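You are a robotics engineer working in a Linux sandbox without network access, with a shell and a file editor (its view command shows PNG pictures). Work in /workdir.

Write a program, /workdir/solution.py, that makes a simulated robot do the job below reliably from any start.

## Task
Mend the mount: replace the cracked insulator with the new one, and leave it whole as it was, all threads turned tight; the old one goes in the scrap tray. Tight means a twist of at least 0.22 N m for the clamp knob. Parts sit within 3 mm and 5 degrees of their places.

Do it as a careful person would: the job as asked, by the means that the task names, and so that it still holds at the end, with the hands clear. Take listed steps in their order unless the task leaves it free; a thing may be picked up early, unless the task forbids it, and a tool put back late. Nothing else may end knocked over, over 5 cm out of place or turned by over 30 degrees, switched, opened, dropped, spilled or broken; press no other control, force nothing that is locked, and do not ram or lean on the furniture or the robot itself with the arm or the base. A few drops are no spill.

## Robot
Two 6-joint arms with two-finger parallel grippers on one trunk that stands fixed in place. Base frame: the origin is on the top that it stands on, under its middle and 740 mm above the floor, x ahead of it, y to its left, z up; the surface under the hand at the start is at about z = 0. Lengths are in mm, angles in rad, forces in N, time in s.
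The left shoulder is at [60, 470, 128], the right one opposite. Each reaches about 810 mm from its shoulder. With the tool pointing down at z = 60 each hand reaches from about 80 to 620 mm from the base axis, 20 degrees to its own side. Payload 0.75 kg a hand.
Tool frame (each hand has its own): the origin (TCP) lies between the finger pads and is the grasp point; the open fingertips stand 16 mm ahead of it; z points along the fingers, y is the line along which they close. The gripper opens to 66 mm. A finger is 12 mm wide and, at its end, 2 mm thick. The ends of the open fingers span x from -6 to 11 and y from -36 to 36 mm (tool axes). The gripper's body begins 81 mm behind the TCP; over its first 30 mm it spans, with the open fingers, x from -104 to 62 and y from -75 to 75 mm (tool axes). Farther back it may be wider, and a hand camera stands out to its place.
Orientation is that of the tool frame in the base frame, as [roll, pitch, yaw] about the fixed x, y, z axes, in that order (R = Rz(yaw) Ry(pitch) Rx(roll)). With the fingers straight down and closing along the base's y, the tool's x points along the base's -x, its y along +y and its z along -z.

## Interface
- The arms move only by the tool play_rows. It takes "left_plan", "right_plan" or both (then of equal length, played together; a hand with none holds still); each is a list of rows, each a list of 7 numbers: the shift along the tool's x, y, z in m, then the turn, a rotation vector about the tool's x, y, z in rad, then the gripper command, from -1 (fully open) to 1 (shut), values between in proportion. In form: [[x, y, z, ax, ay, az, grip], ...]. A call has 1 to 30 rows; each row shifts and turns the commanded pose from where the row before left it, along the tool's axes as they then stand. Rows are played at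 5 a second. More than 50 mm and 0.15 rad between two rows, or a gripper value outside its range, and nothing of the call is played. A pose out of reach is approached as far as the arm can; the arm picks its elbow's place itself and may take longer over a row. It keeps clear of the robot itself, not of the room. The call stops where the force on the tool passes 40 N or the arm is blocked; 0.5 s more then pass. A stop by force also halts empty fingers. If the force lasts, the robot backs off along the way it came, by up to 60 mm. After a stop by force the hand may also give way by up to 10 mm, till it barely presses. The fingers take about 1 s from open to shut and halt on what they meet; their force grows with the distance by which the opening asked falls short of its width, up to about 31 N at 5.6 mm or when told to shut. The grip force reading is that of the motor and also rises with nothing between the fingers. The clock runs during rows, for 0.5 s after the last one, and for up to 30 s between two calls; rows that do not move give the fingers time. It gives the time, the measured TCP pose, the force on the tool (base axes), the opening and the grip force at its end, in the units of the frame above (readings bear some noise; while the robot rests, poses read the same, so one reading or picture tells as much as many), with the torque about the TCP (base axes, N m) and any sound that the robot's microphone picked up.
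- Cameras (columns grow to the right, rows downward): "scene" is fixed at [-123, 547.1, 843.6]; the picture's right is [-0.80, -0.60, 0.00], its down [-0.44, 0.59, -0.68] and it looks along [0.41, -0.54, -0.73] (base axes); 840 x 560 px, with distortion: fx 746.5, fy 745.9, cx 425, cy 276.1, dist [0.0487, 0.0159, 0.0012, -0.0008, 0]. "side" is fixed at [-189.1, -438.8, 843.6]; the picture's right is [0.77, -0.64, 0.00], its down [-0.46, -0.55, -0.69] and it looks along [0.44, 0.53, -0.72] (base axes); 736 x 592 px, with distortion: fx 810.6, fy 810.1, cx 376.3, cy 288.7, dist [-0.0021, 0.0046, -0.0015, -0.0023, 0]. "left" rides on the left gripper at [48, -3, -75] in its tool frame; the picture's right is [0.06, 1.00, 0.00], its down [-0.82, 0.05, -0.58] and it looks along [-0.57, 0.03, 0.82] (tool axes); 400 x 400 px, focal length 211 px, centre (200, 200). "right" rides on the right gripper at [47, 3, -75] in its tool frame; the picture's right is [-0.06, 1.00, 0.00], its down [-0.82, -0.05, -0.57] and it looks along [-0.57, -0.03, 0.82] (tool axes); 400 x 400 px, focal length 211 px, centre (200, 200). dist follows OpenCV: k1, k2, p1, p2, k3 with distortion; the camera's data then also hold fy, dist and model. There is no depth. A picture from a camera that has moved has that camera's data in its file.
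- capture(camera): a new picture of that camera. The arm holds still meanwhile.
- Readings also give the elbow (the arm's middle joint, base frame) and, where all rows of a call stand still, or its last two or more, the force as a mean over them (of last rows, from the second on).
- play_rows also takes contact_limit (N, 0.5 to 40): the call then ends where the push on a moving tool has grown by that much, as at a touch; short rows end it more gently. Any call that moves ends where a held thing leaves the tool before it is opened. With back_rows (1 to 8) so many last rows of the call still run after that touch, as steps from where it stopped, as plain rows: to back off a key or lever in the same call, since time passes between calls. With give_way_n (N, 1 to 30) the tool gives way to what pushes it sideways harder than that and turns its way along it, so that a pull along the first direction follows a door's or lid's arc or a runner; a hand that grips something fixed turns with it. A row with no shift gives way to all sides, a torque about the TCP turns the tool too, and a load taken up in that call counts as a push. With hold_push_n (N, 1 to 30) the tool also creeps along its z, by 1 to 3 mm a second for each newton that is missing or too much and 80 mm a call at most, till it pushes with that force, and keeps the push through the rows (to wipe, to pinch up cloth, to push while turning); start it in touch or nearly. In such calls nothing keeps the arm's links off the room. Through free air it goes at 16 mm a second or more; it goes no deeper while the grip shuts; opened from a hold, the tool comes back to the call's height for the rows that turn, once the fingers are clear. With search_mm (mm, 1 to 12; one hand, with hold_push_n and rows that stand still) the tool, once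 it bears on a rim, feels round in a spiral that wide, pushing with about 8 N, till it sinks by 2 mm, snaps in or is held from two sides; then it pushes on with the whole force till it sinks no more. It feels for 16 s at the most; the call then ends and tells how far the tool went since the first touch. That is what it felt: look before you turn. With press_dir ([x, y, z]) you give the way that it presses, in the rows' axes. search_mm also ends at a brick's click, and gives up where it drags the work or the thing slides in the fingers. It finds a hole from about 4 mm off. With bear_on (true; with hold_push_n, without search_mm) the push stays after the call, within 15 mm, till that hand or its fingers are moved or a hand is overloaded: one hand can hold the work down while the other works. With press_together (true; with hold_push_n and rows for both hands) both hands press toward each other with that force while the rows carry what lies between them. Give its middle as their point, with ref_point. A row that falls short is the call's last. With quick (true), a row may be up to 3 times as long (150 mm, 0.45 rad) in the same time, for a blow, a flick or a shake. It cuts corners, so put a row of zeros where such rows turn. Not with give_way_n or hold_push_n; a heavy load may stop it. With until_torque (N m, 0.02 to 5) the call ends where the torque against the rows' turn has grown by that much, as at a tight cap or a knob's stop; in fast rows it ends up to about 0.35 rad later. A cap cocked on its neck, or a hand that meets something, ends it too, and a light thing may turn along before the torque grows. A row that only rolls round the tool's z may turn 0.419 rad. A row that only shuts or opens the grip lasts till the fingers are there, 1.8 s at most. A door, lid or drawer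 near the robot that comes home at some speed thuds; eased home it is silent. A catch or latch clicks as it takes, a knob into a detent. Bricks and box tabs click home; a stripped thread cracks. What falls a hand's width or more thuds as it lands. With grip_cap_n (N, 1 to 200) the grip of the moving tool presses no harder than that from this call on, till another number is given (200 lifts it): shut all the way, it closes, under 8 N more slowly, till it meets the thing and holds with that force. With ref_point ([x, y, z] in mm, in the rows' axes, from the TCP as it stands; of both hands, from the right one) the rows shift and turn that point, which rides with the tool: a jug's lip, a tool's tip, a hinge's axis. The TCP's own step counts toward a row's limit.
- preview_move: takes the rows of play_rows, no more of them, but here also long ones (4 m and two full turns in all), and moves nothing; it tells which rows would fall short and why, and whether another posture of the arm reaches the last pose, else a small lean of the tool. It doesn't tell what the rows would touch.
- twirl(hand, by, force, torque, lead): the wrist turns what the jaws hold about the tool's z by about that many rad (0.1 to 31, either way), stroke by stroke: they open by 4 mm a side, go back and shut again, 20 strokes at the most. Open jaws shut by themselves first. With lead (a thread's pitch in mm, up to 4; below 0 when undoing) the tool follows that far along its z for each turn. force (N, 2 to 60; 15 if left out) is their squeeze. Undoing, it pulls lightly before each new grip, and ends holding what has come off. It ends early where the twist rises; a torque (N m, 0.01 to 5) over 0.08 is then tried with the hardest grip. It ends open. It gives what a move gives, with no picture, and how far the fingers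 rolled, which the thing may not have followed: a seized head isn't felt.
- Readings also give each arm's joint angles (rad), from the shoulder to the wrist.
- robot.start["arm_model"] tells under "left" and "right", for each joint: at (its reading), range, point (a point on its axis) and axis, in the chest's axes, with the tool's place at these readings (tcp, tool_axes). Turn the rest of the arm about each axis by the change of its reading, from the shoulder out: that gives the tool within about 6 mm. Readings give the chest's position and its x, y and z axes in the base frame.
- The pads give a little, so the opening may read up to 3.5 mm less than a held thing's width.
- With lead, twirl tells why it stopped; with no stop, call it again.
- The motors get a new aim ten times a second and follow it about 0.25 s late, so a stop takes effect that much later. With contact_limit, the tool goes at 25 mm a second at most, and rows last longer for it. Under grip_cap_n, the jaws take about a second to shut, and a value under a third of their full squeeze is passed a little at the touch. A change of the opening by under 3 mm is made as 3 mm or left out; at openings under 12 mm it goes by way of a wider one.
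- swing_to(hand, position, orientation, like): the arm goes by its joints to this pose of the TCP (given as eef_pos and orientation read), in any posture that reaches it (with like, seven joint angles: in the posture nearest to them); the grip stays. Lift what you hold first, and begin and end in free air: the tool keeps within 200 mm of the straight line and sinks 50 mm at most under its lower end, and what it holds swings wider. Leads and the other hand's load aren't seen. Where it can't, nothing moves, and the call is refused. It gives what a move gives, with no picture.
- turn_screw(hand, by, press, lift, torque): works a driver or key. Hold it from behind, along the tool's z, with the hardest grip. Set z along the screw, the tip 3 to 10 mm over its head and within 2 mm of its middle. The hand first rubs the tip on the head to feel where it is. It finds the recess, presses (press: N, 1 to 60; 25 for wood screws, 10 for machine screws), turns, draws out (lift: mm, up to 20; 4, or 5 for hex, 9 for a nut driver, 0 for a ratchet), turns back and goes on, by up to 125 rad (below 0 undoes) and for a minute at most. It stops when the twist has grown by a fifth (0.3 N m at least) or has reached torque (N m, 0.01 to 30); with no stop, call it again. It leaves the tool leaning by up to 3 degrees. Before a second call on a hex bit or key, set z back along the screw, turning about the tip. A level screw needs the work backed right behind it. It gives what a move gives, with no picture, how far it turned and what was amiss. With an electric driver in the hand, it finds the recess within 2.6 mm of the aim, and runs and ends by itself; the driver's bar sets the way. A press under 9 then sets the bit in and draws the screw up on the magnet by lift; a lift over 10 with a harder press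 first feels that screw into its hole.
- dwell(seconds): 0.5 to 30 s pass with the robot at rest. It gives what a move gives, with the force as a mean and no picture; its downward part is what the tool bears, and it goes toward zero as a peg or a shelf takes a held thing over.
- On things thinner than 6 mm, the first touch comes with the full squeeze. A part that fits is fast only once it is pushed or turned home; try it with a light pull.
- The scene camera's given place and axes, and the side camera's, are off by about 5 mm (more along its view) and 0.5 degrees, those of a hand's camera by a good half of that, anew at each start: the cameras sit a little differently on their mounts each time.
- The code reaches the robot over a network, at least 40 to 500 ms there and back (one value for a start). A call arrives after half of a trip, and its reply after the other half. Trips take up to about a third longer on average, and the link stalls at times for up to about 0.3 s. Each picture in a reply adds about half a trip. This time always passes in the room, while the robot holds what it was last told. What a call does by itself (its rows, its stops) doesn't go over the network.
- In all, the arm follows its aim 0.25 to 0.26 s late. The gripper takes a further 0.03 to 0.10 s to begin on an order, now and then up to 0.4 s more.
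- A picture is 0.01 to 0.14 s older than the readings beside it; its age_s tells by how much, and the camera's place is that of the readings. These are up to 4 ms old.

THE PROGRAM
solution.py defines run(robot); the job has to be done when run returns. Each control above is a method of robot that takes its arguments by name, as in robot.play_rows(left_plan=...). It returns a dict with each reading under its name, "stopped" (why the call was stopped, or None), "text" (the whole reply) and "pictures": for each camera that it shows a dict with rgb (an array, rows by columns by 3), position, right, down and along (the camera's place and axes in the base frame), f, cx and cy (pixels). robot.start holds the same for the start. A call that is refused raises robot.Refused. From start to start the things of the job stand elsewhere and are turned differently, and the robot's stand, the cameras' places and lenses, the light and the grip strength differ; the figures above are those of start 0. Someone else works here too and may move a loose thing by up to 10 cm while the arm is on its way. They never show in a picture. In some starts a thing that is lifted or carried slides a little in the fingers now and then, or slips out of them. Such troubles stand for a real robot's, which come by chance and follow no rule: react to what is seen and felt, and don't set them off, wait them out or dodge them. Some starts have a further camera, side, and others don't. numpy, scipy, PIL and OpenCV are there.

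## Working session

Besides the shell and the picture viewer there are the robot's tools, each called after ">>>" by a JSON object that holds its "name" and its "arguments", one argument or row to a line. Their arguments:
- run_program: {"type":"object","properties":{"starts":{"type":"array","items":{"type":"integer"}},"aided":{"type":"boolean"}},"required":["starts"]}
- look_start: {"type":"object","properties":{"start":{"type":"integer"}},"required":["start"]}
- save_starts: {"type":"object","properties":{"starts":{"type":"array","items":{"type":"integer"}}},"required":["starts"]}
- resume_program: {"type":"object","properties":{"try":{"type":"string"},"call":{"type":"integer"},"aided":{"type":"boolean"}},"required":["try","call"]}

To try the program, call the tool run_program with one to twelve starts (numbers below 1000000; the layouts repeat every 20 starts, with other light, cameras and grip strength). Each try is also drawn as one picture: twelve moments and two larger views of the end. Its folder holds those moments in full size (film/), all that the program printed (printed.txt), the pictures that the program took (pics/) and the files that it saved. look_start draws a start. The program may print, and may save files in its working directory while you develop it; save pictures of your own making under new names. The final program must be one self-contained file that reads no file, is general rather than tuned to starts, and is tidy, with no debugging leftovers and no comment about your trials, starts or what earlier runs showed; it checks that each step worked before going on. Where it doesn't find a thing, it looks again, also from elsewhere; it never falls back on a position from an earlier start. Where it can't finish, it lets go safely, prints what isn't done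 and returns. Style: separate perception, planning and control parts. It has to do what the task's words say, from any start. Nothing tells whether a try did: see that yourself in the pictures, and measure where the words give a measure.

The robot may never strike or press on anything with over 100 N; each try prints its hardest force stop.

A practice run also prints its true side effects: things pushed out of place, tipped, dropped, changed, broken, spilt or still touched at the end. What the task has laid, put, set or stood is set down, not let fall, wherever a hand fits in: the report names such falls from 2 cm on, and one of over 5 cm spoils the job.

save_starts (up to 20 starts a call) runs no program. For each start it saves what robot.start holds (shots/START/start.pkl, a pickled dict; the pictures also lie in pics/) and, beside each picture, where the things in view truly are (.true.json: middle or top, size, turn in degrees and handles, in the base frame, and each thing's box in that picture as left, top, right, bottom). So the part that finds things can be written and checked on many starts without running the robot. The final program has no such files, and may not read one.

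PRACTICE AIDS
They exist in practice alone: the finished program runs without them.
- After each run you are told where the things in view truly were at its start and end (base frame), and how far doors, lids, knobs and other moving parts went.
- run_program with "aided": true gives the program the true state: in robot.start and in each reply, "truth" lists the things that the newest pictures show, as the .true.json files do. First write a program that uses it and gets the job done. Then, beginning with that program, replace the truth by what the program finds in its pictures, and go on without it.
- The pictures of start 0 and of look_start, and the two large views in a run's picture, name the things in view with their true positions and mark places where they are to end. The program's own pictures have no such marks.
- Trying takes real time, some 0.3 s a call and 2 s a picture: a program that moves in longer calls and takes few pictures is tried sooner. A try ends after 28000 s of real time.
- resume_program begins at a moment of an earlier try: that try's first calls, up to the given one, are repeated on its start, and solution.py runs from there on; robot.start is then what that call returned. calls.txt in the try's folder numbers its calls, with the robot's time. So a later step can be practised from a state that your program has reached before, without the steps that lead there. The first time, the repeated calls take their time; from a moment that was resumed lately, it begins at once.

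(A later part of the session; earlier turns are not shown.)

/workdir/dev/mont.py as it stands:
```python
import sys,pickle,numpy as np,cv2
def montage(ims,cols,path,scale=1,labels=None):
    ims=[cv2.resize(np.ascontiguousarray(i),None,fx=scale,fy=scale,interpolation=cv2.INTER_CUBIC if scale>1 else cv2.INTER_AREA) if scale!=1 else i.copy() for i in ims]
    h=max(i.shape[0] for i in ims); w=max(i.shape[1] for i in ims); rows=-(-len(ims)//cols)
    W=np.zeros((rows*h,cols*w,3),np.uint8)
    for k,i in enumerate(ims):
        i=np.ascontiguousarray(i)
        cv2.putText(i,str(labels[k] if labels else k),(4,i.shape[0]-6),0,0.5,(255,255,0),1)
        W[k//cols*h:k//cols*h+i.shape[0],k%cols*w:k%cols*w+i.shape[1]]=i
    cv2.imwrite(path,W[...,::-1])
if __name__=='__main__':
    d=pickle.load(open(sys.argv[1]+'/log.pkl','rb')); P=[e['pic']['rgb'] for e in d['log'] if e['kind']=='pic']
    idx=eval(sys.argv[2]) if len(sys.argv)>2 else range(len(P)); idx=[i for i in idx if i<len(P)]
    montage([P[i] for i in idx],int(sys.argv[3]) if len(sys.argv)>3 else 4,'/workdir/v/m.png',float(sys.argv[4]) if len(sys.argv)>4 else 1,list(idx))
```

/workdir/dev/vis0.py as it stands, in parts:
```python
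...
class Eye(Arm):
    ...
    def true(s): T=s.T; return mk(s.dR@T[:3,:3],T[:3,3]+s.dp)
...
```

```bash
cd /workdir && cat src/3_observer.py src/4_planning.py
```

```text
SURE = 0.55           # score from which a thing counts as seen
BENCH_MIDDLE, BENCH_RADIUS = np.array([180.0, 0.0]), 450.0


def loose_spread(thing, level=6.0):
    """How far a thing that stands on the bench may be from where it seems to be."""
    return spread([level, level, 1.2], [0.008, 0.008, 0.001 if thing.shape.round else 0.012 * level])


def all_yaws(thing):
    return [0.0] if thing.shape.round else np.arange(0, np.pi, np.pi / 24)


class Observer:
    """What is known of the bench, kept up to date from pictures. The mount's plate anchors all poses."""

    def __init__(self, robot):
        self.robot = robot
        self.plate = None
        self.things = []
        self.relief = np.zeros((0, 3))   # points on tall things of unknown shape

    def without(self, *things):
        return [thing for thing in self.things if thing not in things]

    def fixed_views(self):
        """New pictures of the fixed cameras, shifted to agree with the mount where they show it."""
        views = [View(self.robot.capture(camera=name)["pictures"][name])
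                 for name in ("scene", "side") if name in self.robot.start["pictures"]]
        for view in views if self.plate else []:
            fit = fit_pose(view, self.plate, spread([9, 9, 0.5], [0.002, 0.002, 0.01]),
                           riders=self.without(self.plate), reaches=WIDE)
            if fit.support > 0.4:
                view.pose = self.plate.pose @ inverse(fit.pose) @ view.pose
        return views

    def look(self, arm):
        """A picture of the hand's camera. It corrects where the hand is, and where its load is."""
        view = View(self.robot.capture(camera=arm.side)["pictures"][arm.side])
        eye = arm.hand_eye
        arm.joints = arm.chain.solve(view.pose @ inverse(eye.reported_camera))
        if not eye.knows_fingers and arm.load is None and arm.width > 60:
            eye.learn_fingers(view, arm.width)
        view.hide_fingers(eye.camera_on_hand(), arm.width)
        view.pose = eye.camera(arm.joints)
        view.shows_mount = self.plate is not None and self._take_bearings(arm, view)
        view.shows_load = arm.load is not None and self._measure_load(arm, view)
        return view

    def _take_bearings(self, arm, view):
        eye, plate = arm.hand_eye, self.plate
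        held = [arm.load.at(arm.pose @ arm.grasp)] if arm.load else []
        riders = self.without(plate, arm.load)
        leeway = eye.leeway(arm.joints, plate.pose)
        doubt = np.sqrt(np.trace(leeway[:3, :3])) * view.focal[0] / np.linalg.norm(plate.middle() - view.eye)
        starts = [None]
        if doubt > 6 and not eye.knows_mount:
            starts += search(view, plate, held, plate.pose[:2, 3], 60, np.radians(np.arange(-9, 10, 3)))
        fits = [fit_pose(view, plate, leeway, held, riders, WIDE if doubt > 2 else NEAR, start) for start in starts]
        fit = max(fits, key=lambda fit: fit.count * fit.support)
        if fit.support < 0.6 or fit.count < (25 if eye.knows_mount else 100):
            return False
        eye.learn(arm.joints, plate.pose, fit)
        view.pose = eye.camera(arm.joints)
        return True

    def _measure_load(self, arm, view):
        held, others = arm.load.at(arm.pose @ arm.grasp), self.without(arm.load)
        axes = np.kron(np.eye(2), arm.grasp[:3, :3].T)
        for slide, pitch, reaches in ((1.0, 0.015, CLOSE), (4.0, 0.06, WIDE)):
            twist = 0.001 if held.shape.round else 0.02
            leeway = axes @ spread([slide, 0.7, slide], [0.012, pitch, twist]) @ axes.T
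            fit = fit_pose(view, held, leeway, others, reaches=reaches)
            if fit.support > (0.8 if reaches is CLOSE else SURE):
                arm.grasp, arm.load.pose = inverse(arm.pose) @ fit.pose, fit.pose
                return True
        return False

    def confirm(self, view, thing, level=6.0):
        """Whether the picture shows a thing about where it is believed to be. If so, its pose is corrected."""
        others = self.without(thing)
        fit = fit_pose(view, thing, loose_spread(thing, level), others, reaches=WIDE if level > 3 else NEAR)
        if judge(view, thing, fit, others) < SURE:
            return False
        thing.pose = fit.pose
        return True

    def spot(self, views, thing, centre=BENCH_MIDDLE, radius=BENCH_RADIUS):
        """Whether one of the pictures shows a thing anywhere within the radius. If so, its pose is noted."""
        others, standing = self.without(thing), thing.at(np.eye(4))
        sightings = [recognise(view, standing, others, centre, radius, all_yaws(thing), loose_spread(thing))
                     for view in views]
        best = max(sightings, key=lambda sighting: sighting.score)
        if best.score < SURE:
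            return False
        thing.pose = best.pose
        if thing not in self.things:
            self.things.append(thing)
        return True

    def spot_mount(self, views, parts):
        """Look for the mount, which has these parts at these seats, and note it and them."""
        plate, best = Thing("mount", PLATE), Sighting(None, 0.0)
        leeway = spread([6, 6, 0.3], [0.001, 0.001, 0.08])
        for view in views:
            for pose in search(view, plate, [], BENCH_MIDDLE, 300, all_yaws(plate)):
                for turned in (pose, pose @ turn(0, 0, np.pi)):
                    riders = [part.at(turned @ seat) for part, seat in parts.items()]
                    fit = fit_pose(view, plate.at(turned), leeway, riders=riders)
                    riders = [part.at(fit.pose @ seat) for part, seat in parts.items()]
                    best = max(best, Sighting(fit.pose, judge(view, plate, fit, riders)), key=lambda s: s.score)
            if best.score > 0.7:
                break
        if best.score < 0.45:
            return False
        plate.pose = upright(*best.pose[:2, 3], 0, yaw_of(best.pose))
        for part, seat in parts.items():
            part.pose, part.mounted = plate.pose @ seat, True
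        self.plate, self.things = plate, [plate, *parts]
        return True

    def add_relief(self, first, second):
        points = triangulate(first, second)
        on_mount = (abs(carry(inverse(self.plate.pose), points)) < (65, 125, 135)).all(1)
        self.relief = np.vstack([self.relief, points[(points[:, 2] > 65) & (points[:, 2] < 300) & ~on_mount]])

    def redness(self, view, thing):
        """The share of an insulator's visible side that is red."""
        return colour_match(view, Thing(thing.name, SOUND_INSULATOR, thing.pose), self.without(thing))

    def looks_bare(self, view, thing, pose):
        """Whether the bench is bare where the thing is to stand, as far as the picture shows it."""
        grid = np.mgrid[-0.5:0.51:0.1, -0.5:0.51:0.1, 0:1].reshape(3, -1).T
        points = carry(pose, grid * np.add(thing.shape.size, 16))
        pixels = view.project(points)
        seen = view.shows(pixels) & (first_hit(self.things, view.eye, points - view.eye)[2] < 0)
        tints = nearest(view.tint, pixels)
        strange = (np.linalg.norm(tints[:, :2], axis=1) > 0.12) | (tints[:, 2] < -0.17)
        return (strange & seen).sum() <= 3 + 0.1 * seen.sum()


# =============================================================================
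# Planning
# =============================================================================

OPEN = 66.0
LOOKOUT_HEIGHT = 250.0


def sheet(x_span, y_span, z, step=9.0):
    """Points that cover a rectangle."""
    xs, ys = (np.linspace(low, high, 2 + int((high - low) / step)) for low, high in (x_span, y_span))
    return np.array([(x, y, z) for x in xs for y in ys])


def hand_points(width=OPEN):
    """Points of the hand's underside in the tool frame: fingers from the tips up, camera and body."""
    half = width / 2
    finger = np.vstack([sheet((-6, 11), (half, half + 3), 16), sheet((-10, 13), (half, half + 10), 0),
                        sheet((-14, 15), (half, half + 17), -16), sheet((-24, 24), (half, half + 30), -44)])
    return np.vstack([finger, finger * (1, -1, 1), sheet((30, 78), (-26, 26), -58, 18),
                      sheet((-104, 62), (-75, 75), -77, 24)])


def foot_points(shape):
    across, along, _ = shape.size
    points = sheet((-across / 2, across / 2), (-along / 2, along / 2), 0)
    return points[np.linalg.norm(points, axis=1) <= across / 2 + 2] if shape.round else points


def usual_grasp(shape):
    """The pose of a thing in the tool frame when it is held from above by its middle."""
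    return inverse(hand_down(0, 0, shape.grip_z, np.pi / 2))


class Terrain:
    """How high things stand on the bench, cell by cell, and the same widened by some margins."""

    CELL, CORNER, CELLS = 4.0, np.array([-200.0, -660.0]), (240, 330)
    MARGINS = (0, 4, 8, 16, 28)
    STEEPEST = 1.8   # a tall thing of unknown shape is taken to spread at this slope below its points

    def __init__(self, things, relief, shoulders):
        cells = self.CORNER + self.CELL * np.moveaxis(np.indices(self.CELLS), 0, -1)
        height = np.zeros(self.CELLS)
        for thing in things:
            near = np.linalg.norm(cells - thing.middle()[:2], axis=-1) < max(thing.shape.size)
            sky = thing.middle() + (0, 0, 1e5)
            depth = first_hit([thing], sky, np.c_[cells[near], np.zeros(near.sum())] - sky)[0]
            height[near] = np.maximum(height[near], (1 - np.minimum(depth, 1)) * sky[2])
        for x, y, z in np.unique(np.round(relief / 15), axis=0) * 15:
            height = np.maximum(height, z - self.STEEPEST * np.hypot(cells[..., 0] - x, cells[..., 1] - y))
        robot_parts = [((0, 0), 50, 110), ((-10, 0), 30, 1000)] + [(place[:2], 115, 130) for place in shoulders]
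        for centre, radius, top in robot_parts:
            height = np.maximum(height, top * (np.linalg.norm(cells - centre, axis=-1) < radius))
        self.heights = {}
        for margin in self.MARGINS:
            disc = cv2.getStructuringElement(cv2.MORPH_ELLIPSE, (1 + 2 * int(margin / self.CELL),) * 2)
            self.heights[margin] = cv2.dilate(height, disc)

    def overlap(self, points, margin):
        """How far a set of points (the last but one axis) would have to rise to be clear with this margin."""
        cells = np.clip(np.round((points[..., :2] - self.CORNER) / self.CELL).astype(int), 0, np.subtract(self.CELLS, 1))
        return (self.heights[margin][cells[..., 0], cells[..., 1]] - np.maximum(points[..., 2], 0)).max(-1)

    def room(self, points):
        """The widest margin with which a set of points is clear; below 0 if it is not clear at all."""
        return np.max([np.where(self.overlap(points, margin) < 1, margin, -20) for margin in self.MARGINS], axis=0)


def can_take(chain, pose):
    """Whether the arm can put its hand at this pose."""
    place = pose[:3, 3]
    return chain.slack(place, pose[:3, 2]) > 0 and abs(chain.spin(place, hand_yaw(pose))) < chain.MOST_SPIN


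def can_work_at(chain, place):
    """Whether the arm can pick at this level place, and lift what it picked."""
    return min(chain.slack(np.r_[place[:2], z]) for z in (20, 140)) > 0


def plan_turn(terrain, chain, shape, pose, grasp, facing):
    """Of the poses at which a thing looks the same, the one that leaves the hand the most room.

    Among equals, it is the one at which the hand's yaw is nearest to facing. Gives the hand's pose.
    """
    turns = np.arange(0, 2 * np.pi, np.pi / 12 if shape.round else np.pi)
    hands = [hand for hand in (pose @ turn(0, 0, angle) @ inverse(grasp) for angle in turns) if can_take(chain, hand)]
    points = hand_points()
    return max(hands, default=None,
               key=lambda hand: min(terrain.room(carry(hand, points)), 16) - 2 * abs(wrapped(hand_yaw(hand) - facing)))


def plan_spot(terrain, chains, shape, near, shunned):
    """A free place for a thing that all these arms can work at, as the pose of the hand that sets it down.

    Shunned tells for level places what it costs to take them.
    """
    places = np.mgrid[50:430:12.0, -380:381:12.0, shape.grip_z:shape.grip_z + 1].reshape(3, -1).T
    for chain in chains:
        places = places[(chain.slack(places) > 0) & (chain.slack(places * (1, 1, 0) + (0, 0, 125)) > 0)]
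    cost = np.linalg.norm(places[:, :2] - near, axis=1) + shunned(places)
    points = np.vstack([hand_points(), carry(usual_grasp(shape), foot_points(shape))])
    best = (np.inf, None)
    for yaw in np.arange(-np.pi, np.pi, np.pi / 6):
        room = terrain.room(carry(hand_down(0, 0, 0, yaw), points) + places[:, None])
        spin = np.max([abs(chain.spin(places, yaw)) for chain in chains], axis=0)
        total = np.where((room >= 4) & (spin < Chain.MOST_SPIN - 0.2), cost + 12 * (28 - room) + 10 * spin, np.inf)
        if len(total) and total.min() < best[0]:
            best = (total.min(), hand_down(*places[total.argmin()], yaw))
    return best[1]


def plan_crossing(terrain, chain, start, goal, points):
    """The least height to which the hand has to rise at both ends to swing these points clear of everything."""
    for height in np.arange(min(start[2, 3], goal[2, 3]), 330, 10):
        ends = [at_height(pose, max(pose[2, 3], height)) for pose in (start, goal)]
        if height > min(start[2, 3], goal[2, 3]) and min(chain.slack(end[:3, 3], end[:3, 2]) for end in ends) < -8:
            return None
        path = [chain.forward(joints)[0] for joints in np.linspace(*(chain.solve(end) for end in ends), 40)]
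        if terrain.overlap(np.vstack([carry(raised(pose, -14), points) for pose in path]), 8) <= 0:
            return height
    return None


def plan_stroke(terrain, chain, place):
    """The least and the greatest yaw between which the hand can roll freely at a knob."""
    yaws = chain.bearing(place) + np.arange(-2.7, 2.71, 0.15)
    points = np.array([carry(hand_down(*place, yaw), hand_points(54)) for yaw in yaws])
    runs, count = ndimage.label(terrain.overlap(points, 16) <= 0)
    if not count:
        return None
    free = yaws[runs == 1 + np.bincount(runs)[1:].argmax()]
    return free[0], free[-1]


def plan_lookouts(terrain, chain, place, height=LOOKOUT_HEIGHT):
    """Poses from which the hand's camera sees a level place, each from another side."""
    points, poses = hand_points(), []
    for yaw in chain.bearing(place) + np.radians([0, 50, -50, 100, -100, 150, -150]):
        for distance in np.array([0.7, 0.45, 0.95]) * height:
            pose = hand_down(*(place[:2] - distance * np.array([np.cos(yaw), np.sin(yaw)])), height, yaw)
            if can_take(chain, pose) and terrain.room(carry(raised(pose, -20), points)) >= 16:
                poses.append(pose)
                break
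    return poses
```

```bash
cd /workdir && cat src/5_control.py
```

```text
# =============================================================================
# Control
# =============================================================================

class Setback(Exception):
    """A step went wrong and may be tried again."""


class Failure(Exception):
    """The job cannot go on."""


class Arm:
    """One arm with soft joints. Its commands make up for their sag and friction."""

    FRICTION = np.array([2.5, 13, 4.5, 3, 4, 3.5]) * 1e-3   # how far each joint trails its command
    RUN_UP = np.array([14, 48, 33, 18, 33, 20]) * 1e-3      # enough to get each joint sliding

    def __init__(self, robot, side):
        self.robot, self.side = robot, side
        start = robot.start
        self.chain = Chain(start["arm_model"][side], np.array(start["chest position"]))
        self.command = self._read(start)
        self.hand_eye = HandEye(self.chain, inverse(self.command) @ View(start["pictures"][side]).pose)
        self.home = hand_down(self.chain.shoulder[0] + 215, self.chain.shoulder[1], 305, 0)
        self.sag = np.zeros(6)
        self.opening = OPEN
        self.load, self.grasp = None, None

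    @property
    def pose(self):
        return self.hand_eye.tool(self.joints)

    def _read(self, reply):
        self.reply = reply
        self.width = reply[self.side + "_width"]
        axes = Rotation.from_euler("xyz", reply[self.side + "_orientation"]).as_matrix()
        pose = frame(axes, reply[self.side + "_eef_pos"])
        self.joints = self.chain.solve(pose)
        return pose

    def _play(self, poses, free=True, **limits):
        """Send the command through these poses, a row each. Gives why it was stopped, if it was."""
        joints_before, stopped = self.joints, None
        for first in range(0, len(poses), 30):
            rows = []
            for pose in poses[first:first + 30]:
                step = to_twist(inverse(self.command) @ pose) / (1000, 1000, 1000, 1, 1, 1)
                rows.append([*step.tolist(), float(1 - 2 * self.opening / OPEN)])
                self.command = pose
            reply = self.robot.play_rows(**{self.side + "_plan": rows}, **limits)
            measured, stopped = self._read(reply), reply["stopped"]
            if "commanded pose is now the measured" in reply["text"]:
                self.command = measured
            elif "out of reach" in reply["text"]:
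                self.command, stopped = self.chain.forward(self.joints + self.sag)[0], stopped or "out of reach"
            if stopped:
                break
        change = self.joints - joints_before
        self.hand_eye.moved(abs(change) @ (400, 400, 300, 150, 150, 30))
        if free and not stopped:
            lag = self.chain.solve(self.command) - self.joints
            self.sag = np.where(abs(change) > 0.004, lag - self.FRICTION * np.sign(change),
                                np.clip(self.sag, lag - self.FRICTION, lag + self.FRICTION))
        if self.load:
            self.load.pose = self.pose @ self.grasp
        return stopped

    def _command_for(self, goal):
        joints = self.hand_eye.joints_for(goal)
        return joints + self.sag + self.FRICTION * np.clip((joints - self.joints) / 0.002, -1, 1)

    def aim(self, goal, step=20.0, free=True, **limits):
        """One straight move. Free is false where the hand is to meet something."""
        target = self.chain.forward(self._command_for(goal))[0]
        way = to_twist(inverse(self.command) @ target)
        count = 1 + int(max(np.linalg.norm(way[:3]) / step, np.linalg.norm(way[3:]) / 0.12))
        poses = [between(self.command, target, (row + 1) / count) for row in range(count)]
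        return self._play(poses + [target] * (1 if free else 2), free, **limits)

    def swing(self, goal):
        """One move through free air, with all joints turning evenly."""
        start, end = self.chain.solve(self.command), self._command_for(goal)
        coarse = [self.chain.forward(joints)[0] for joints in np.linspace(start, end, 21)]
        steps = np.array([to_twist(inverse(a) @ b) for a, b in zip(coarse, coarse[1:])])
        count = 1 + int(20 * max(np.linalg.norm(steps[:, :3], axis=1).max() / 25,
                                 np.linalg.norm(steps[:, 3:], axis=1).max() / 0.13))
        poses = [self.chain.forward(joints)[0] for joints in np.linspace(start, end, count + 1)[1:]]
        return self._play(poses + poses[-1:])

    def _settle(self, goal, gain):
        """Back off upward and come in again, for joints that stick make no small steps."""
        joints = self.hand_eye.joints_for(goal)
        way = np.sign(self.hand_eye.joints_for(raised(goal, -10)) - joints)
        sideways = self.chain.forward(joints)[1][:3]
        way[[0, 3, 5]] = 1, -np.sign(sideways[:, 0] @ sideways[:, 3]), 1
        end = joints + self.sag + way * self.FRICTION
        shares = (0.6, 1, 1, 0.8, 0.6, 0.4, 0.2, 0, 0)
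        stopped = self._play([self.chain.forward(end - share * way * self.RUN_UP)[0] for share in shares], free=False)
        if not stopped:
            self.sag += gain * (joints - self.joints)
        return stopped

    def is_at(self, goal, level, height):
        pose = self.pose
        angle = np.linalg.norm(rotation_vector(goal[:3, :3] @ pose[:3, :3].T))
        return apart(pose, goal) < level and abs(pose[2, 3] - goal[2, 3]) < height and angle < 0.015 * level

    def reach(self, goal, level=0.6, height=1.5, step=20.0):
        """Go straight to a pose in free air, and correct till the hand is within these distances of it."""
        for attempt in range(6):
            if self.is_at(goal, level, height):
                break
            finely = level < 2 and (attempt > 0 or self.is_at(goal, 4, 4))
            stopped = self._settle(goal, 0.9 if attempt < 2 else 0.5) if finely else self.aim(goal, step)
            if stopped:
                raise Setback(f"the {self.side} hand was stopped: {stopped}")

    def relax(self):
        """Stop pushing or pulling."""
        target = self.chain.forward(self.joints + self.sag)[0]
        self._play([between(self.command, target, 0.5), target], free=False)

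    def set_opening(self, opening):
        self.opening = opening
        self._play([self.command] * 4, free=False)

    def roll(self, angle, step=0.4, lead=0.0, **limits):
        """Turn the hand about its fingers' line, anticlockwise as seen from above; it rises by lead a turn."""
        count = 1 + int(abs(angle) / step)
        angles = np.linspace(0, angle, count + 1)[1:]
        return self._play([self.command @ shift(0, 0, -lead * a / (2 * np.pi)) @ turn(0, 0, -a) for a in angles],
                          free=False, **limits)

    def holds(self, shape):
        return abs(self.width - shape.size[0]) < 4.5
```

```bash
cd /workdir && cat src/6_job.py; cat dev/tail.py dev/build.py
```

```text
# =============================================================================
# The job
# =============================================================================

THREAD_PITCH = 1.5
TIGHTENING_TORQUE = 0.35
ATTEMPTS = 5


class Workshop:
    """The two arms at the bench, and the skills that the job is made of."""

    def __init__(self, robot):
        self.arms = [Arm(robot, "left"), Arm(robot, "right")]
        self.observer = Observer(robot)
        self.look = self.observer.look
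        self.busy = None

    # ---- getting about

    def terrain(self, *without):
        return Terrain(self.observer.without(*without), self.observer.relief, [arm.chain.shoulder for arm in self.arms])

    def arms_for(self, place):
        """The arms that can work at a level place, the nearer one first."""
        able = [arm for arm in self.arms if can_work_at(arm.chain, place)]
        return sorted(able, key=lambda arm: np.linalg.norm(arm.chain.shoulder[:2] - place[:2]) - 30 * (arm is self.busy))

    def travel(self, arm, goal, level=2.0, height=3.0):
        """Take the hand up, across and down to a pose, with the other arm out of the way."""
        if self.busy not in (arm, None):
            self.withdraw()
        self.busy = arm
        points = hand_points(arm.width)
        if arm.load:
            points = np.vstack([points, carry(arm.grasp, foot_points(arm.load.shape))])
        crossing = plan_crossing(self.terrain(arm.load), arm.chain, arm.pose, goal, points)
        if crossing is None:
            raise Setback(f"the {arm.side} hand has no free way")
        if arm.pose[2, 3] < crossing - 3:
            arm.reach(at_height(arm.pose, crossing), 4, 5, step=12)
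        stopped = arm.swing(at_height(goal, max(goal[2, 3], crossing)))
        if stopped:
            raise Setback(f"the {arm.side} hand was stopped: {stopped}")
        arm.reach(goal, level, height)
        self.check_load(arm)

    def withdraw(self):
        if self.busy:
            self.travel(self.busy, self.busy.home, 15, 15)
            self.busy = None

    # ---- finding things

    def survey(self, parts):
        """Find the mount, let each arm take its bearings from it, and map what stands tall on the bench."""
        for arm in self.arms:
            self.look(arm)
            arm.swing(arm.home)
        if not self.observer.spot_mount(self.observer.fixed_views(), parts):
            raise Failure("the mount was not found")
        views = []
        for arm in self.arms[::-1]:
            for lookout in plan_lookouts(self.terrain(), arm.chain, self.observer.plate.middle())[:4]:
                self.travel(arm, lookout, 10, 10)
                views.append(self.look(arm))
                if arm.hand_eye.knows_mount and arm.hand_eye.knows_fingers:
                    break
            if not arm.hand_eye.knows_mount:
                raise Failure(f"the {arm.side} hand's camera does not find the mount")
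            for y in (90, 160):
                self.travel(arm, hand_down(170, y * np.sign(arm.chain.shoulder[1]), LOOKOUT_HEIGHT, 0), 10, 10)
                views.append(self.look(arm))
            self.observer.add_relief(*views[-2:])
        return views

    def find(self, thing):
        """Look for a thing round its last known place, then all over the bench."""
        if thing in self.observer.things:
            place = thing.middle()
            for arm in self.arms_for(place)[:1]:
                for lookout in plan_lookouts(self.terrain(), arm.chain, place, 200)[:3]:
                    self.travel(arm, lookout, 10, 10)
                    if self.observer.spot([self.look(arm)], thing, place[:2], 160):
                        return
        self.withdraw()
        if self.observer.spot(self.observer.fixed_views(), thing):
            return
        raise Failure(f"the {thing.name} was not found")

    # ---- picking and putting

    def check_load(self, arm):
        if arm.load and not arm.holds(arm.load.shape):
            raise Setback(f"the {arm.load.name} slipped out of the fingers")

    def facing(self, arm, place):
        """The hand's yaw at which its camera has the most of the mount before it."""
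        way = self.observer.plate.middle()[:2] - place[:2]
        return np.arctan2(way[1], way[0]) if np.linalg.norm(way) > 20 else arm.chain.bearing(place)

    def shut_on(self, arm, thing):
        arm.set_opening(0)
        if not arm.holds(thing.shape):
            raise Setback(f"the fingers missed the {thing.name}")
        grasp = inverse(arm.pose) @ thing.pose
        grasp[1, 3] = 0
        arm.load, arm.grasp = thing, grasp

    def pick(self, arm, thing):
        """Take a thing from the bench, or off the studs, and lift it clear."""
        shape, observer = thing.shape, self.observer
        top = STUD_TOP if thing.mounted else thing.pose[2, 3] + shape.size[2]

        def grip_pose():
            facing = self.facing(arm, thing.middle()) if hover is None else hand_yaw(hover)
            pose = plan_turn(self.terrain(thing), arm.chain, shape, thing.pose, usual_grasp(shape), facing)
            if pose is None:
                raise Setback(f"the {thing.name} is out of the {arm.side} arm's reach")
            return pose

        hover = None
        hover = at_height(grip_pose(), top + 45)
        self.travel(arm, hover)
        view = self.look(arm)
        if not (thing.mounted or observer.confirm(view, thing)):
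            raise Setback(f"the {thing.name} is not where it was")
        grip = grip_pose()
        arm.reach(at_height(grip, top + 30), 2, 4)
        arm.reach(raised(grip, 3), 2.5, 3, step=10)
        view = self.look(arm)
        if not (thing.mounted or observer.confirm(view, thing, 2.0)):
            raise Setback(f"the {thing.name} is not between the fingers")
        arm.reach(grip_pose(), 1.0, 1.2)
        self.shut_on(arm, thing)
        self.lift(arm, STUD_TOP + 15 if thing.mounted else thing.pose[2, 3] + 25)

    def lift(self, arm, foot_height):
        thing = arm.load
        arm.reach(raised(arm.pose, foot_height - thing.pose[2, 3]), 4, 5, step=7)
        thing.mounted = False
        self.check_load(arm)
        self.look(arm)

    def let_go(self, arm):
        thing = arm.load
        arm.relax()
        arm.load = None
        arm.set_opening(min(OPEN, thing.shape.size[0] + 14))
        arm.opening = OPEN
        arm.reach(at_height(arm.pose, thing.pose[2, 3] + thing.shape.size[2] + 45), 4, 6, step=10)

    def set_down(self, arm, pose):
        """Lower the load onto its place from right above it, and let go."""
        thing = arm.load
        arm.reach(raised(pose, 10) @ inverse(arm.grasp), 2, 2, step=10)
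        self.check_load(arm)
        arm.aim(raised(pose, -2.5) @ inverse(arm.grasp), step=4, free=False)
        if thing.pose[2, 3] > pose[2, 3] + 6:
            raise Setback(f"something is under the {thing.name}")
        self.let_go(arm)
        thing.pose = at_height(thing.pose, max(thing.pose[2, 3], pose[2, 3] - 1))
        if not self.observer.confirm(self.look(arm), thing, 4.0):
            raise Setback(f"the {thing.name} does not stand where it was put")

    def park(self, arm, for_both=False):
        """Set the load down on a free spot of the bench, if asked on one that both arms reach."""
        thing, refused = arm.load, []

        def shunned(places):
            shared = np.min([other.chain.slack(places) for other in self.arms], axis=0) > -30
            near_refused = sum(np.linalg.norm(places - place, axis=1) < 90 for place in refused)
            return 150 * shared * (not for_both) + 1000 * near_refused

        for _ in range(ATTEMPTS):
            chains = [other.chain for other in self.arms if for_both or other is arm]
            hand = plan_spot(self.terrain(thing), chains, thing.shape, thing.middle()[:2], shunned)
            if hand is None:
                break
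            pose = hand @ usual_grasp(thing.shape)
            self.travel(arm, self.hand_for(arm, raised(pose, 70), hand_yaw(hand)))
            if self.observer.looks_bare(self.look(arm), thing, pose):
                return self.set_down(arm, self.hand_for(arm, pose, hand_yaw(hand)) @ arm.grasp)
            refused.append(hand[:3, 3])
        raise Failure(f"there is no free spot for the {thing.name}")

    def hand_for(self, arm, pose, yaw):
        """The hand's pose that has the load at this pose, or turned so that it looks the same, nearest to a yaw."""
        angle = wrapped(yaw - hand_yaw(pose @ inverse(arm.grasp)))
        return pose @ turn(0, 0, angle if arm.load.shape.round else np.pi * np.round(angle / np.pi)) @ inverse(arm.grasp)

    def fetch(self, thing, place):
        """Pick a thing with an arm that can take it to a place; if there is none, pass it over on the bench."""
        takers, bringers = self.arms_for(thing.middle()), self.arms_for(place)
        if not (takers and bringers):
            raise Failure(f"the {thing.name} or its place is out of reach")
        both = [arm for arm in bringers if arm in takers]
        if not both:
            self.pick(takers[0], thing)
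            self.park(takers[0], for_both=True)
        arm = (both or bringers)[0]
        self.pick(arm, thing)
        return arm

    # ---- on the studs

    def line_up(self, arm, seat, yaw, gap):
        """Hold the load over its seat, with its foot this far above the studs."""
        above = at_height(seat, STUD_TOP + gap)
        for _ in range(4):
            arm.reach(self.hand_for(arm, above, yaw), 0.6, 1.5, step=8)
            self.check_load(arm)
            view = self.look(arm)
            if view.shows_load and arm.is_at(self.hand_for(arm, above, yaw), 0.8, 2):
                break

    def put_on(self, thing, seat):
        """Thread a part onto the studs and lower it to its seat."""
        arm = self.fetch(thing, seat[:3, 3])
        hand = plan_turn(self.terrain(thing), arm.chain, thing.shape, seat, arm.grasp, self.facing(arm, seat[:3, 3]))
        yaw = hand_yaw(hand)
        self.travel(arm, self.hand_for(arm, at_height(seat, STUD_TOP + 30), yaw))
        self.look(arm)
        for _ in range(ATTEMPTS):
            self.line_up(arm, seat, yaw, 5)
            arm.aim(self.hand_for(arm, at_height(seat, STUD_TOP - 6), yaw), step=3, free=False)
            self.check_load(arm)
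            self.look(arm)
            if thing.pose[2, 3] < STUD_TOP - 3 and lean_of(thing.pose) < 0.05:
                break
        else:
            raise Setback(f"the {thing.name} does not go onto the studs")
        arm.aim(self.hand_for(arm, raised(seat, -2), yaw), step=5, free=False)
        if thing.pose[2, 3] > seat[2, 3] + 3:
            raise Setback(f"the {thing.name} does not go down to its seat")
        self.let_go(arm)
        thing.pose, thing.mounted = seat, True

    def follows_pull(self, arm):
        """Pull lightly at the knob in the fingers. It stays if its thread holds."""
        start = arm.pose[2, 3]
        for least in (1.3, 4.5):
            arm.aim(raised(arm.pose, 7), step=8, free=False)
            if arm.pose[2, 3] < start + least:
                arm.relax()
                return False
        return True

    def stroke_range(self, arm, knob, seat):
        yaws = plan_stroke(self.terrain(knob), arm.chain, seat[:3, 3] + (0, 0, KNOB.grip_z + 5))
        if yaws is None or yaws[1] - yaws[0] < 1:
            raise Failure(f"there is no room to turn the {knob.name}")
        return yaws

    def unscrew(self, arm, knob):
        """Turn a knob till it comes off its stud, and lift it."""
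        first, last = self.stroke_range(arm, knob, knob.pose)
        self.travel(arm, hand_down(*knob.pose[:2, 3], knob.pose[2, 3] + 60, first))
        self.look(arm)
        for _ in range(int(60 / (last - first))):
            arm.reach(hand_down(*knob.pose[:2, 3], knob.pose[2, 3] + KNOB.grip_z, first), 1.0, 2, step=10)
            self.shut_on(arm, knob)
            arm.load, pose = None, knob.pose
            arm.roll(last - first, lead=THREAD_PITCH)
            knob.pose = at_height(pose, min(STUD_TOP, pose[2, 3] + THREAD_PITCH * (last - first) / (2 * np.pi)))
            arm.grasp = inverse(arm.pose) @ upright(*arm.pose[:2, 3], knob.pose[2, 3])
            if self.follows_pull(arm):
                arm.load = knob
                knob.pose = arm.pose @ arm.grasp
                return self.lift(arm, STUD_TOP + 20)
            arm.set_opening(52)
            arm.roll(first - last)
        raise Failure(f"the {knob.name} does not come off")

    def screw_on(self, knob, seat):
        """Start a knob on its stud and turn it tight."""
        arm = self.fetch(knob, seat[:3, 3])
        last, first = self.stroke_range(arm, knob, seat)
        self.travel(arm, self.hand_for(arm, at_height(seat, STUD_TOP + 30), first))
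        self.look(arm)
        for _ in range(ATTEMPTS):
            self.line_up(arm, seat, first, 4)
            arm.aim(self.hand_for(arm, at_height(seat, STUD_TOP - 3), first), step=3, free=False)
            arm.roll(last - first, 0.25, THREAD_PITCH)
            self.check_load(arm)
            if not self.follows_pull(arm):
                break
            arm.reach(raised(arm.pose, 5), 3, 3)
            arm.roll(first - last)
        else:
            raise Setback(f"the {knob.name} does not take its thread")
        arm.load, knob.mounted = None, True
        height = STUD_TOP - 1
        for _ in range(int(60 / (first - last))):
            height = max(KNOB_SEAT, height - THREAD_PITCH * (first - last) / (2 * np.pi))
            knob.pose = at_height(seat, height)
            arm.set_opening(52)
            arm.roll(wrapped(first - hand_yaw(arm.pose) - np.pi + 0.3) + np.pi - 0.3)
            arm.reach(hand_down(*seat[:2, 3], height + KNOB.grip_z, first), 1.0, 2)
            self.shut_on(arm, knob)
            arm.load = None
            if arm.roll(last - first, 0.15, THREAD_PITCH, until_torque=TIGHTENING_TORQUE):
                break
        knob.pose = seat
        arm.load, arm.grasp = knob, inverse(arm.pose) @ seat
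        self.let_go(arm)
        knob.pose = seat

    def take_off(self, thing):
        arm = self.arms_for(thing.middle())[0]
        if thing.shape is KNOB:
            self.unscrew(arm, thing)
        else:
            self.pick(arm, thing)
        self.park(arm)

    def scrap(self, thing, tray):
        arm = self.fetch(thing, tray.middle())
        for _ in range(ATTEMPTS):
            pose = upright(*tray.pose[:2, 3], TRAY_FLOOR)
            hand = plan_turn(self.terrain(thing, tray), arm.chain, thing.shape, pose, arm.grasp, arm.chain.bearing(tray.middle()))
            self.travel(arm, raised(hand, 110))
            if self.observer.confirm(self.look(arm), tray):
                break
            raise Setback("the tray is not where it was")
        self.observer.things.remove(tray)
        try:
            self.set_down(arm, self.hand_for(arm, upright(*tray.pose[:2, 3], TRAY_FLOOR), hand_yaw(hand)) @ arm.grasp)
        except Setback as s:
            print(s)
        self.observer.things.append(tray)


def run(robot):
    shop = Workshop(robot)
    observer = shop.observer
    knobs = [Thing("clamp knob", KNOB) for _ in STUD_PLACES]
    insulators = [Thing("insulator", SOUND_INSULATOR) for _ in STUD_PLACES]
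    bar, holder = Thing("feed bar", BAR), Thing("holder", HOLDER)
    seats = {bar: shift(0, 0, BAR_SEAT), holder: shift(0, 0, HOLDER_SEAT)}
    for knob, old, y in zip(knobs, insulators, STUD_PLACES):
        seats.update({knob: shift(0, y, KNOB_SEAT), old: shift(0, y, PLATE_TOP)})
    views = shop.survey(seats)
    seats = {part: part.pose for part in seats}
    spare, tray = Thing("new insulator", SOUND_INSULATOR), Thing("scrap tray", TRAY)
    for thing in (spare, tray):
        if not observer.spot(views, thing):
            shop.find(thing)
    reds = [np.mean([observer.redness(view, old) for view in views]) for old in insulators]
    print(reds)
    cracked = insulators[np.argmin(reds)]
    cracked.name, cracked.shape = "cracked insulator", CRACKED_INSULATOR
    for part in (*knobs, holder, bar):
        shop.take_off(part)
    shop.scrap(cracked, tray)
    shop.put_on(spare, seats[cracked])
    for part in (bar, holder):
        shop.put_on(part, seats[part])
    for knob in knobs:
        shop.screw_on(knob, seats[knob])
    shop.withdraw()
# ---- development logging (not part of the final program)
import pickle as _pk, time as _tm, traceback as _tb
_f = lambda v, p=1: ' '.join(f'{x:.{p}f}' for x in v)
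_LOG, _S = [], dict(n=0, depth=0, truth=None, shop=None, t=0)


def _say(*a):
    print(f"[{_S['n']:3d}]" + '  ' * _S['depth'], *a)


class _Proxy:
    def __init__(s, robot):
        s._r, s.start, s.Refused = robot, robot.start, robot.Refused

    def __getattr__(s, name):
        def call(**kw):
            r = getattr(s._r, name)(**kw)
            _S['n'] += 1
            _LOG.append(dict(kind=name, n=_S['n'], kw=kw, r=r))
            if r.get('truth'):
                _S['truth'] = r['truth']
            if name != 'capture' and (r.get('stopped') or 'sound' in r or 'short' in r['text']):
                _say('!!', r.get('stopped'), '|', r.get('sound'), '|', [l for l in r['text'].split('\n') if not l.startswith(('left_', 'right_', 'chest', 'time'))])
            return r
        return call


def _name(x):
    if isinstance(x, Thing): return x.name
    if isinstance(x, Arm): return x.side
    if isinstance(x, np.ndarray) and x.shape == (4, 4): return '(' + _f(x[:3, 3]) + f' yaw {np.degrees(hand_yaw(x)):.0f} lean {np.degrees(min(lean_of(x), np.pi - lean_of(x))):.1f})'
    if isinstance(x, np.ndarray) and x.ndim == 1: return '[' + _f(x) + ']'
    if isinstance(x, (float, np.floating)): return f'{x:.2f}'
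    if isinstance(x, (list, dict)): return f'<{len(x)}>'
    if isinstance(x, View): return 'view'
    return str(x)


def _wrap(cls, name, after=None, before=True):
    old = getattr(cls, name)

    def new(self, *a, **k):
        if before:
            _say(name, *[_name(x) for x in a], *[f'{q}={_name(x)}' for q, x in k.items()])
        _S['depth'] += before
        n0 = _S['n']
        try:
            r = old(self, *a, **k)
        except (Setback, Failure) as e:
            if not getattr(e, 'told', 0):
                e.told = 1; _say('RAISED', type(e).__name__, e)
            raise
        finally:
            _S['depth'] -= before
        if after:
            _S['calls'] = _S['n'] - n0
            after(self, r, *a, **k)
        return r
    setattr(cls, name, new)


def _true(name, pose):
    key = {'new insulator': 'insulator', 'feed bar': 'copper feed bar', 'holder': 'electrode holder'}.get(name, name)
    c = [t for t in _S['truth'] or [] if t['name'] == key and 'centre' in t]
    if not c or 'off' not in _S: return ''
    t = min(c, key=lambda t: np.linalg.norm(np.array(t['centre'][:2]) - pose[:2, 3]))
    return f" TRUE {_f(carry(_S['off'], t['centre'])[:2])} foot {t['foot_top_z'][0]} tilt {t['tilt']}"


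def _err(arm, goal):
    p = arm.pose
    return f"e {_f(p[:3, 3] - goal[:3, 3])} | {_f(np.degrees(rotation_vector(p[:3, :3] @ goal[:3, :3].T)))} F {_f(arm.reply[arm.side + '_wrist_force'], 0)} w {arm.width}"


_fits = []
_fit0 = fit_pose


def fit_pose(view, thing, *a, **k):
    r = _fit0(view, thing, *a, **k)
    _fits.append((thing.name, r))
    del _fits[:-12]
    return r


def _fitstr(name):
    c = [r for n, r in _fits if n == name]
    return f'{name} {c[-1].support:.2f}/{c[-1].count} d {_f(c[-1].twist[:3])} | {_f(np.degrees(c[-1].twist[3:]))}' if c else ''


def _looked(obs, view, arm):
    _LOG[-1].update(view_pose=view.pose.copy(), X=arm.hand_eye.camera_on_hand(), width=arm.width, side=arm.side,
                    things=[(t.name, t.pose.copy()) for t in obs.things], load=arm.load and arm.load.name)
    if obs.plate and 'off' not in _S:
        c = [t for t in _S['truth0'] or [] if t['name'] == 'copper feed bar']
        if c: _S['off'] = obs.plate.pose @ shift(-c[0]['centre'][0], -c[0]['centre'][1], 0)
    s = f"look {arm.side} {_name(arm.pose)} {'' if view.shows_mount else 'NO'} {_fitstr('mount')}"
    if arm.load:
        s += f"\n{' ' * (8 + 2 * _S['depth'])}{'' if view.shows_load else 'NO'} {_fitstr(arm.load.name)} grasp {_f(arm.grasp[:3, 3])} at {_name(arm.load.pose)}" + _true(arm.load.name, arm.load.pose)
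    _say(s)
    _fits.clear()


_wrap(Observer, 'look', _looked, False)
_wrap(Observer, 'confirm', lambda o, r, view, t, *a: _say('confirm', r, _fitstr(t.name), _name(t.pose), _true(t.name, t.pose)), False)
_wrap(Observer, 'spot', lambda o, r, views, t, *a, **k: _say('spot', t.name, r, _name(t.pose), _true(t.name, t.pose)), False)
_wrap(Observer, 'spot_mount', lambda o, r, *a: _say('mount', r and _name(o.plate.pose)), False)
_wrap(Observer, 'looks_bare', lambda o, r, *a: r or _say('NOT BARE'), False)
_wrap(Observer, 'add_relief', lambda o, r, *a: (_say('relief', len(o.relief)), _LOG[-1].update(relief=o.relief)), False)
_wrap(HandEye, 'learn_fingers', lambda e, r, *a: _say('fingers', e.knows_fingers, _f(e.errors[18:21]), _f(np.degrees(e.errors[21:]), 2)), False)
_wrap(Arm, 'reach', lambda arm, r, goal, *a, **k: _S['calls'] and (len(a) == 0 or a[0] < 1 or _S['calls'] > 3) and _say('reach', _name(goal), f"n={_S['calls']}", _err(arm, goal)), False)
_wrap(Arm, 'aim', lambda arm, r, goal, *a, **k: k.get('free', True) or _say('press', _name(goal), _err(arm, goal)), False)
_wrap(Arm, 'roll', lambda arm, r, angle, *a, **k: arm.opening or _say(f'roll {angle:.2f}', _name(arm.pose), 'F', _f(arm.reply[arm.side + '_wrist_force'], 0), 'T', arm.reply[arm.side + '_torque'], 'w', arm.width), False)
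for _n, _v in list(vars(Workshop).items()):
    if callable(_v) and _n not in ('__init__', 'terrain', 'arms_for', 'check_load', 'facing', 'hand_for', 'stroke_range', 'shut_on', 'follows_pull', 'let_go', 'lift'):
        _wrap(Workshop, _n)
_run = run


def run(robot):
    _S['truth0'] = robot.start.get('truth')
    t0 = _tm.process_time()
    try:
        _run(_Proxy(robot))
    except Exception:
        _tb.print_exc(); print(_tb.format_exc())
    finally:
        print('calls', _S['n'], 'cpu', round(_tm.process_time() - t0))
        _pk.dump(dict(log=_LOG, start=robot.start), open('log.pkl', 'wb'))
import glob,sys
src=''.join(open(f).read() for f in sorted(glob.glob('/workdir/src/[0-9]_*.py'))).rstrip()+'\n'
open('/workdir/dev/sol.py','w').write(src)
if len(sys.argv)>1:
    open('/workdir/solution.py','w').write(src+('' if sys.argv[1]=='final' else '\n\n'+open('/workdir/dev/'+sys.argv[1]+'.py').read()))
```

View /workdir/start0/pics/000_scene.png

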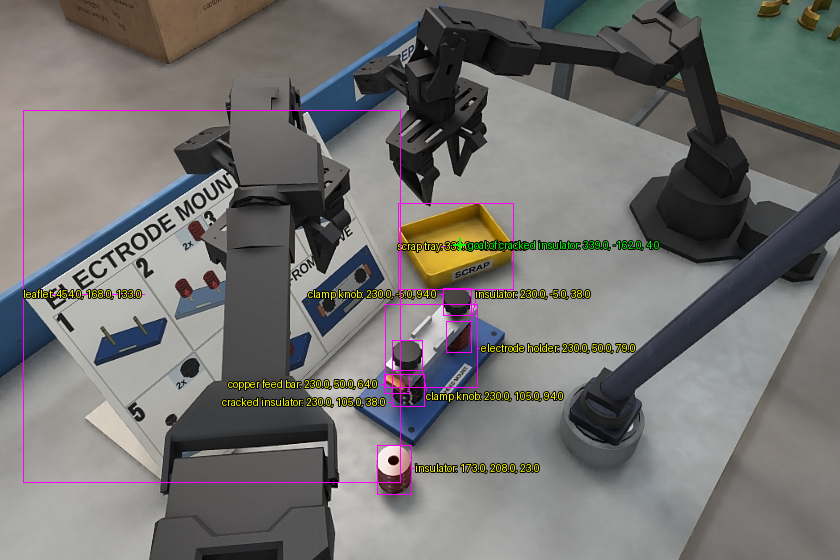

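```bash
cd /workdir && ls runs dev && cat dev/dv.py dev/an9.py && python -c "
import json
d=json.load(open('shots/6/pics/000_scene.true.json'))
print(json.dumps(d)[:3000])"
```

```text
dev:
__pycache__
an1.py
an2.py
an3.py
an4.py
an5.py
an6.py
an7.py
an8.py
an9.py
build.py
dv.py
lib0.py
m0.py
mont.py
rect.py
sol.py
t1.py
t2.py
t3.py
t4.py
tail.py
vis0.py
x1.py

runs:
002_start6
003_start6
004_start6
006_start6
007_start6
008_start12
008_start2
008_start6
009_start6
010_start6
011_start6
012_start10
012_start6
013_start6
import sys; sys.path.insert(0,'/workdir/dev')
import pickle,json,glob,time
from sol import *
from mont import montage
f_=lambda v,p=1:' '.join(f'{x:6.{p}f}' for x in v)
def rpose(r,h): return frame(Rotation.from_euler('xyz',r[h+'_orientation']).as_matrix(),r[h+'_eef_pos'])
def truth(i):
    seen={}
    for f in glob.glob(f'/workdir/shots/{i}/pics/*.true.json'):
        for t in json.load(open(f))['things']:
            if 'centre' in t: seen[(t['name'],tuple(t['centre']))]=t
    return list(seen.values())
def overlay(view,things,z=2,others=()):
    im=cv2.resize(np.clip(view.colour,0,255).astype(np.uint8),None,fx=z,fy=z,interpolation=cv2.INTER_CUBIC)
    m=cv2.resize(view.open,None,fx=z,fy=z,interpolation=cv2.INTER_NEAREST); im[(cv2.dilate(m,np.ones((2,2),np.uint8))-m)>0]=(255,0,255)
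    for t in things:
        for u in predict_edges(view,t,[o for o in [*things,*others] if o is not t])[1]:
            cv2.circle(im,tuple(int(round(x)) for x in (u+.5)*z-.5),1,(0,255,0),-1)
    return im
def stack(M,knobs=(-55,55),holder=True,bar=True,cracked=True):
    S=[Thing('ins',SOUND_INSULATOR,M@shift(0,-55,15))]+[Thing('knob',KNOB,M@shift(0,y,82)) for y in knobs]
    if cracked: S.append(Thing('cr',CRACKED_INSULATOR,M@shift(0,55,15)))
    if bar: S.append(Thing('bar',BAR,M@shift(0,0,60)))
    if holder: S.append(Thing('holder',HOLDER,M@shift(0,0,68)))
    return S
from dv import *
import sys
d=pickle.load(open(sys.argv[1]+'/log.pkl','rb')); s=d['start']
ch={h:Chain(s['arm_model'][h],np.array(s['chest position'])) for h in('left','right')}; cmd={h:rpose(s,h) for h in ch}; q={h:ch[h].solve(cmd[h]) for h in ch}
for h in ch:
    T=cmd[h]; w=rotation_vector(hand_down(0,0,0,0)[:3,:3]@T[:3,:3].T); J=ch[h].forward(q[h])[1]; print(h,w,J[3:,1]@w)
    qq=q[h].copy(); qq[1]+=J[3:,1]@w*float(sys.argv[2]); cmd[h]=frame(hand_down(0,0,0,0)[:3,:3],ch[h].forward(qq)[0][:3,3])
for e in d['log']:
    if e['kind']!='play_rows': continue
    h='left' if 'left_plan' in e['kw'] else 'right'; rows=e['kw'][h+'_plan']
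    for r in rows: cmd[h]=cmd[h]@from_twist(np.array(r[:6])*(1000,1000,1000,1,1,1))
    T=rpose(e['r'],h); n=ch[h].solve(T); c=ch[h].solve(cmd[h])
    if abs(n-q[h])[1]>.012: print(e['n'],h[0],'r %.0f z %.0f'%(np.linalg.norm(T[:2,3]-ch[h].shoulder[:2]),T[2,3]),'| dq',f_(np.clip((n-q[h])*1e3,-99,99),0),'| lag',f_((c-n)*1e3,0))
    q[h]=n
{"time_s": 0.0, "things": [{"name": "insulator", "centre": [250.0, 192.0, 23.0], "size": [41.0, 41.0, 45.0], "yaw": -78.0, "tilt": 0, "foot_top_z": [0.0, 45.0], "box": [319, 296, 345, 324]}, {"name": "insulator", "centre": [280.0, -55.0, 38.0], "size": [41.0, 41.0, 45.0], "yaw": -90.0, "tilt": 0, "foot_top_z": [15.0, 60.0], "box": [458, 319, 480, 329]}, {"name": "copper feed bar", "centre": [280.0, 0.0, 64.0], "size": [170.0, 30.0, 8.0], "yaw": -90.0, "tilt": 0, "foot_top_z": [60.0, 68.0], "box": [390, 289, 489, 322]}, {"name": "electrode holder", "centre": [280.0, 0.0, 79.0], "size": [150.0, 42.0, 22.0], "yaw": -90.0, "tilt": 0, "foot_top_z": [68.0, 90.0], "box": [395, 284, 484, 323]}, {"name": "clamp knob", "centre": [280.0, 55.0, 94.0], "size": [37.0, 37.0, 24.0], "yaw": -90.0, "tilt": 0, "foot_top_z": [82.0, 106.0], "box": [398, 283, 419, 306]}, {"name": "clamp knob", "centre": [280.0, -55.0, 94.0], "size": [37.0, 37.0, 24.0], "yaw": -90.0, "tilt": 0, "foot_top_z": [82.0, 106.0], "box": [460, 293, 483, 316]}, {"name": "cracked insulator", "centre": [280.0, 55.0, 38.0], "size": [41.0, 41.0, 45.0], "yaw": -90.0, "tilt": 0, "foot_top_z": [15.0, 60.0], "box": [398, 309, 419, 319]}, {"name": "scrap tray", "top": [332.0, -228.0, 4.0], "size": [144.0, 114.0], "yaw": -128.0}, {"name": "scrap tray", "centre": [332.0, -228.0, 18.0], "size": [150.0, 120.0, 35.0], "yaw": -128.0, "tilt": 0, "foot_top_z": [0.0, 35.0], "box": [517, 265, 622, 358]},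 {"name": "leaflet", "centre": [582.0, -28.0, 133.0], "size": [420.0, 193.0, 265.0], "yaw": -99.0, "tilt": 0, "foot_top_z": [0.0, 265.0], "box": [363, 35, 624, 230]}]}
```

```bash
cd /workdir && ls runs/*/log.pkl && cd dev && python an9.py ../runs/013_start6 1 | head -90
```

```text
runs/003_start6/log.pkl
runs/004_start6/log.pkl
runs/006_start6/log.pkl
runs/007_start6/log.pkl
runs/009_start6/log.pkl
runs/010_start6/log.pkl
runs/011_start6/log.pkl
runs/013_start6/log.pkl
left [-0.01059975 -0.00899148  0.00164029] -0.013897489783060622
right [ 0.01059975 -0.00899148 -0.00164029] -0.013888768127729658
2 l r 215 z 305 | dq    -99    -99     99     13     99    -99 | lag      4    -19      3     -4      9      7
4 r r 212 z 304 | dq    -99    -99     99     13     42    -99 | lag      6    -13     -5     -5      7      7
7 r r 337 z 249 | dq     99     99    -99    -41    -99     58 | lag      3      5    -13     -0     -3      1
9 r r 396 z 249 | dq     93     99    -99     36     73     99 | lag     -0      2    -13      4      6      4
11 r r 331 z 256 | dq    -74    -99     99      5    -28    -69 | lag     -4    -26      8      4     -8      2
13 r r 220 z 307 | dq    -99    -99     99     11     99    -99 | lag     -4    -17      3     -1      9     -3
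14 l r 348 z 247 | dq     99     99    -99    -44    -99     58 | lag      0     -1    -12      4      2      2
16 l r 396 z 250 | dq     92     99    -99     49     42     99 | lag      2     -1    -11      7      1      8
18 l r 333 z 250 | dq    -57    -99     99      6    -65    -53 | lag    -11    -26     -3      5      3     -4
20 l r 224 z 307 | dq    -99    -99     99     18     99    -99 | lag     -6    -24      5     -5      5     -4
21 r r 466 z 142 | dq     99     99    -99    -33    -99     99 | lag      3     -0     -6      1     -2      4
26 r r 466 z 108 | dq     -6     18    -13      6      8     -9 | lag      6      1      8     -4     -3      9
71 r r 355 z 114 | dq    -35    -99     99      4    -99     99 | lag      6    -26      7     -4     -4     19
72 r r 353 z 95 | dq     13     24     38    -13    -58     26 | lag      5      7      6     -3     -3      4
74 r r 351 z 34 | dq     -3     99     84      6    -99    -16 | lag      2     11      3     -1     -5      2
75 r r 353 z 23 | dq     -1     29      3     -7    -31      3 | lag      5     11     10     -5    -15     12
78 r r 351 z 66 | dq     -3    -77    -60      0     99     -9 | lag      4    -26     -8     -3     -0     10
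80 r r 218 z 306 | dq    -99    -99    -99     32     99     99 | lag     21    -21    -12     -7      6     28
81 l r 474 z 140 | dq     99     99    -99    -45    -99    -99 | lag      3     -4     -8     -2     -6      1
```

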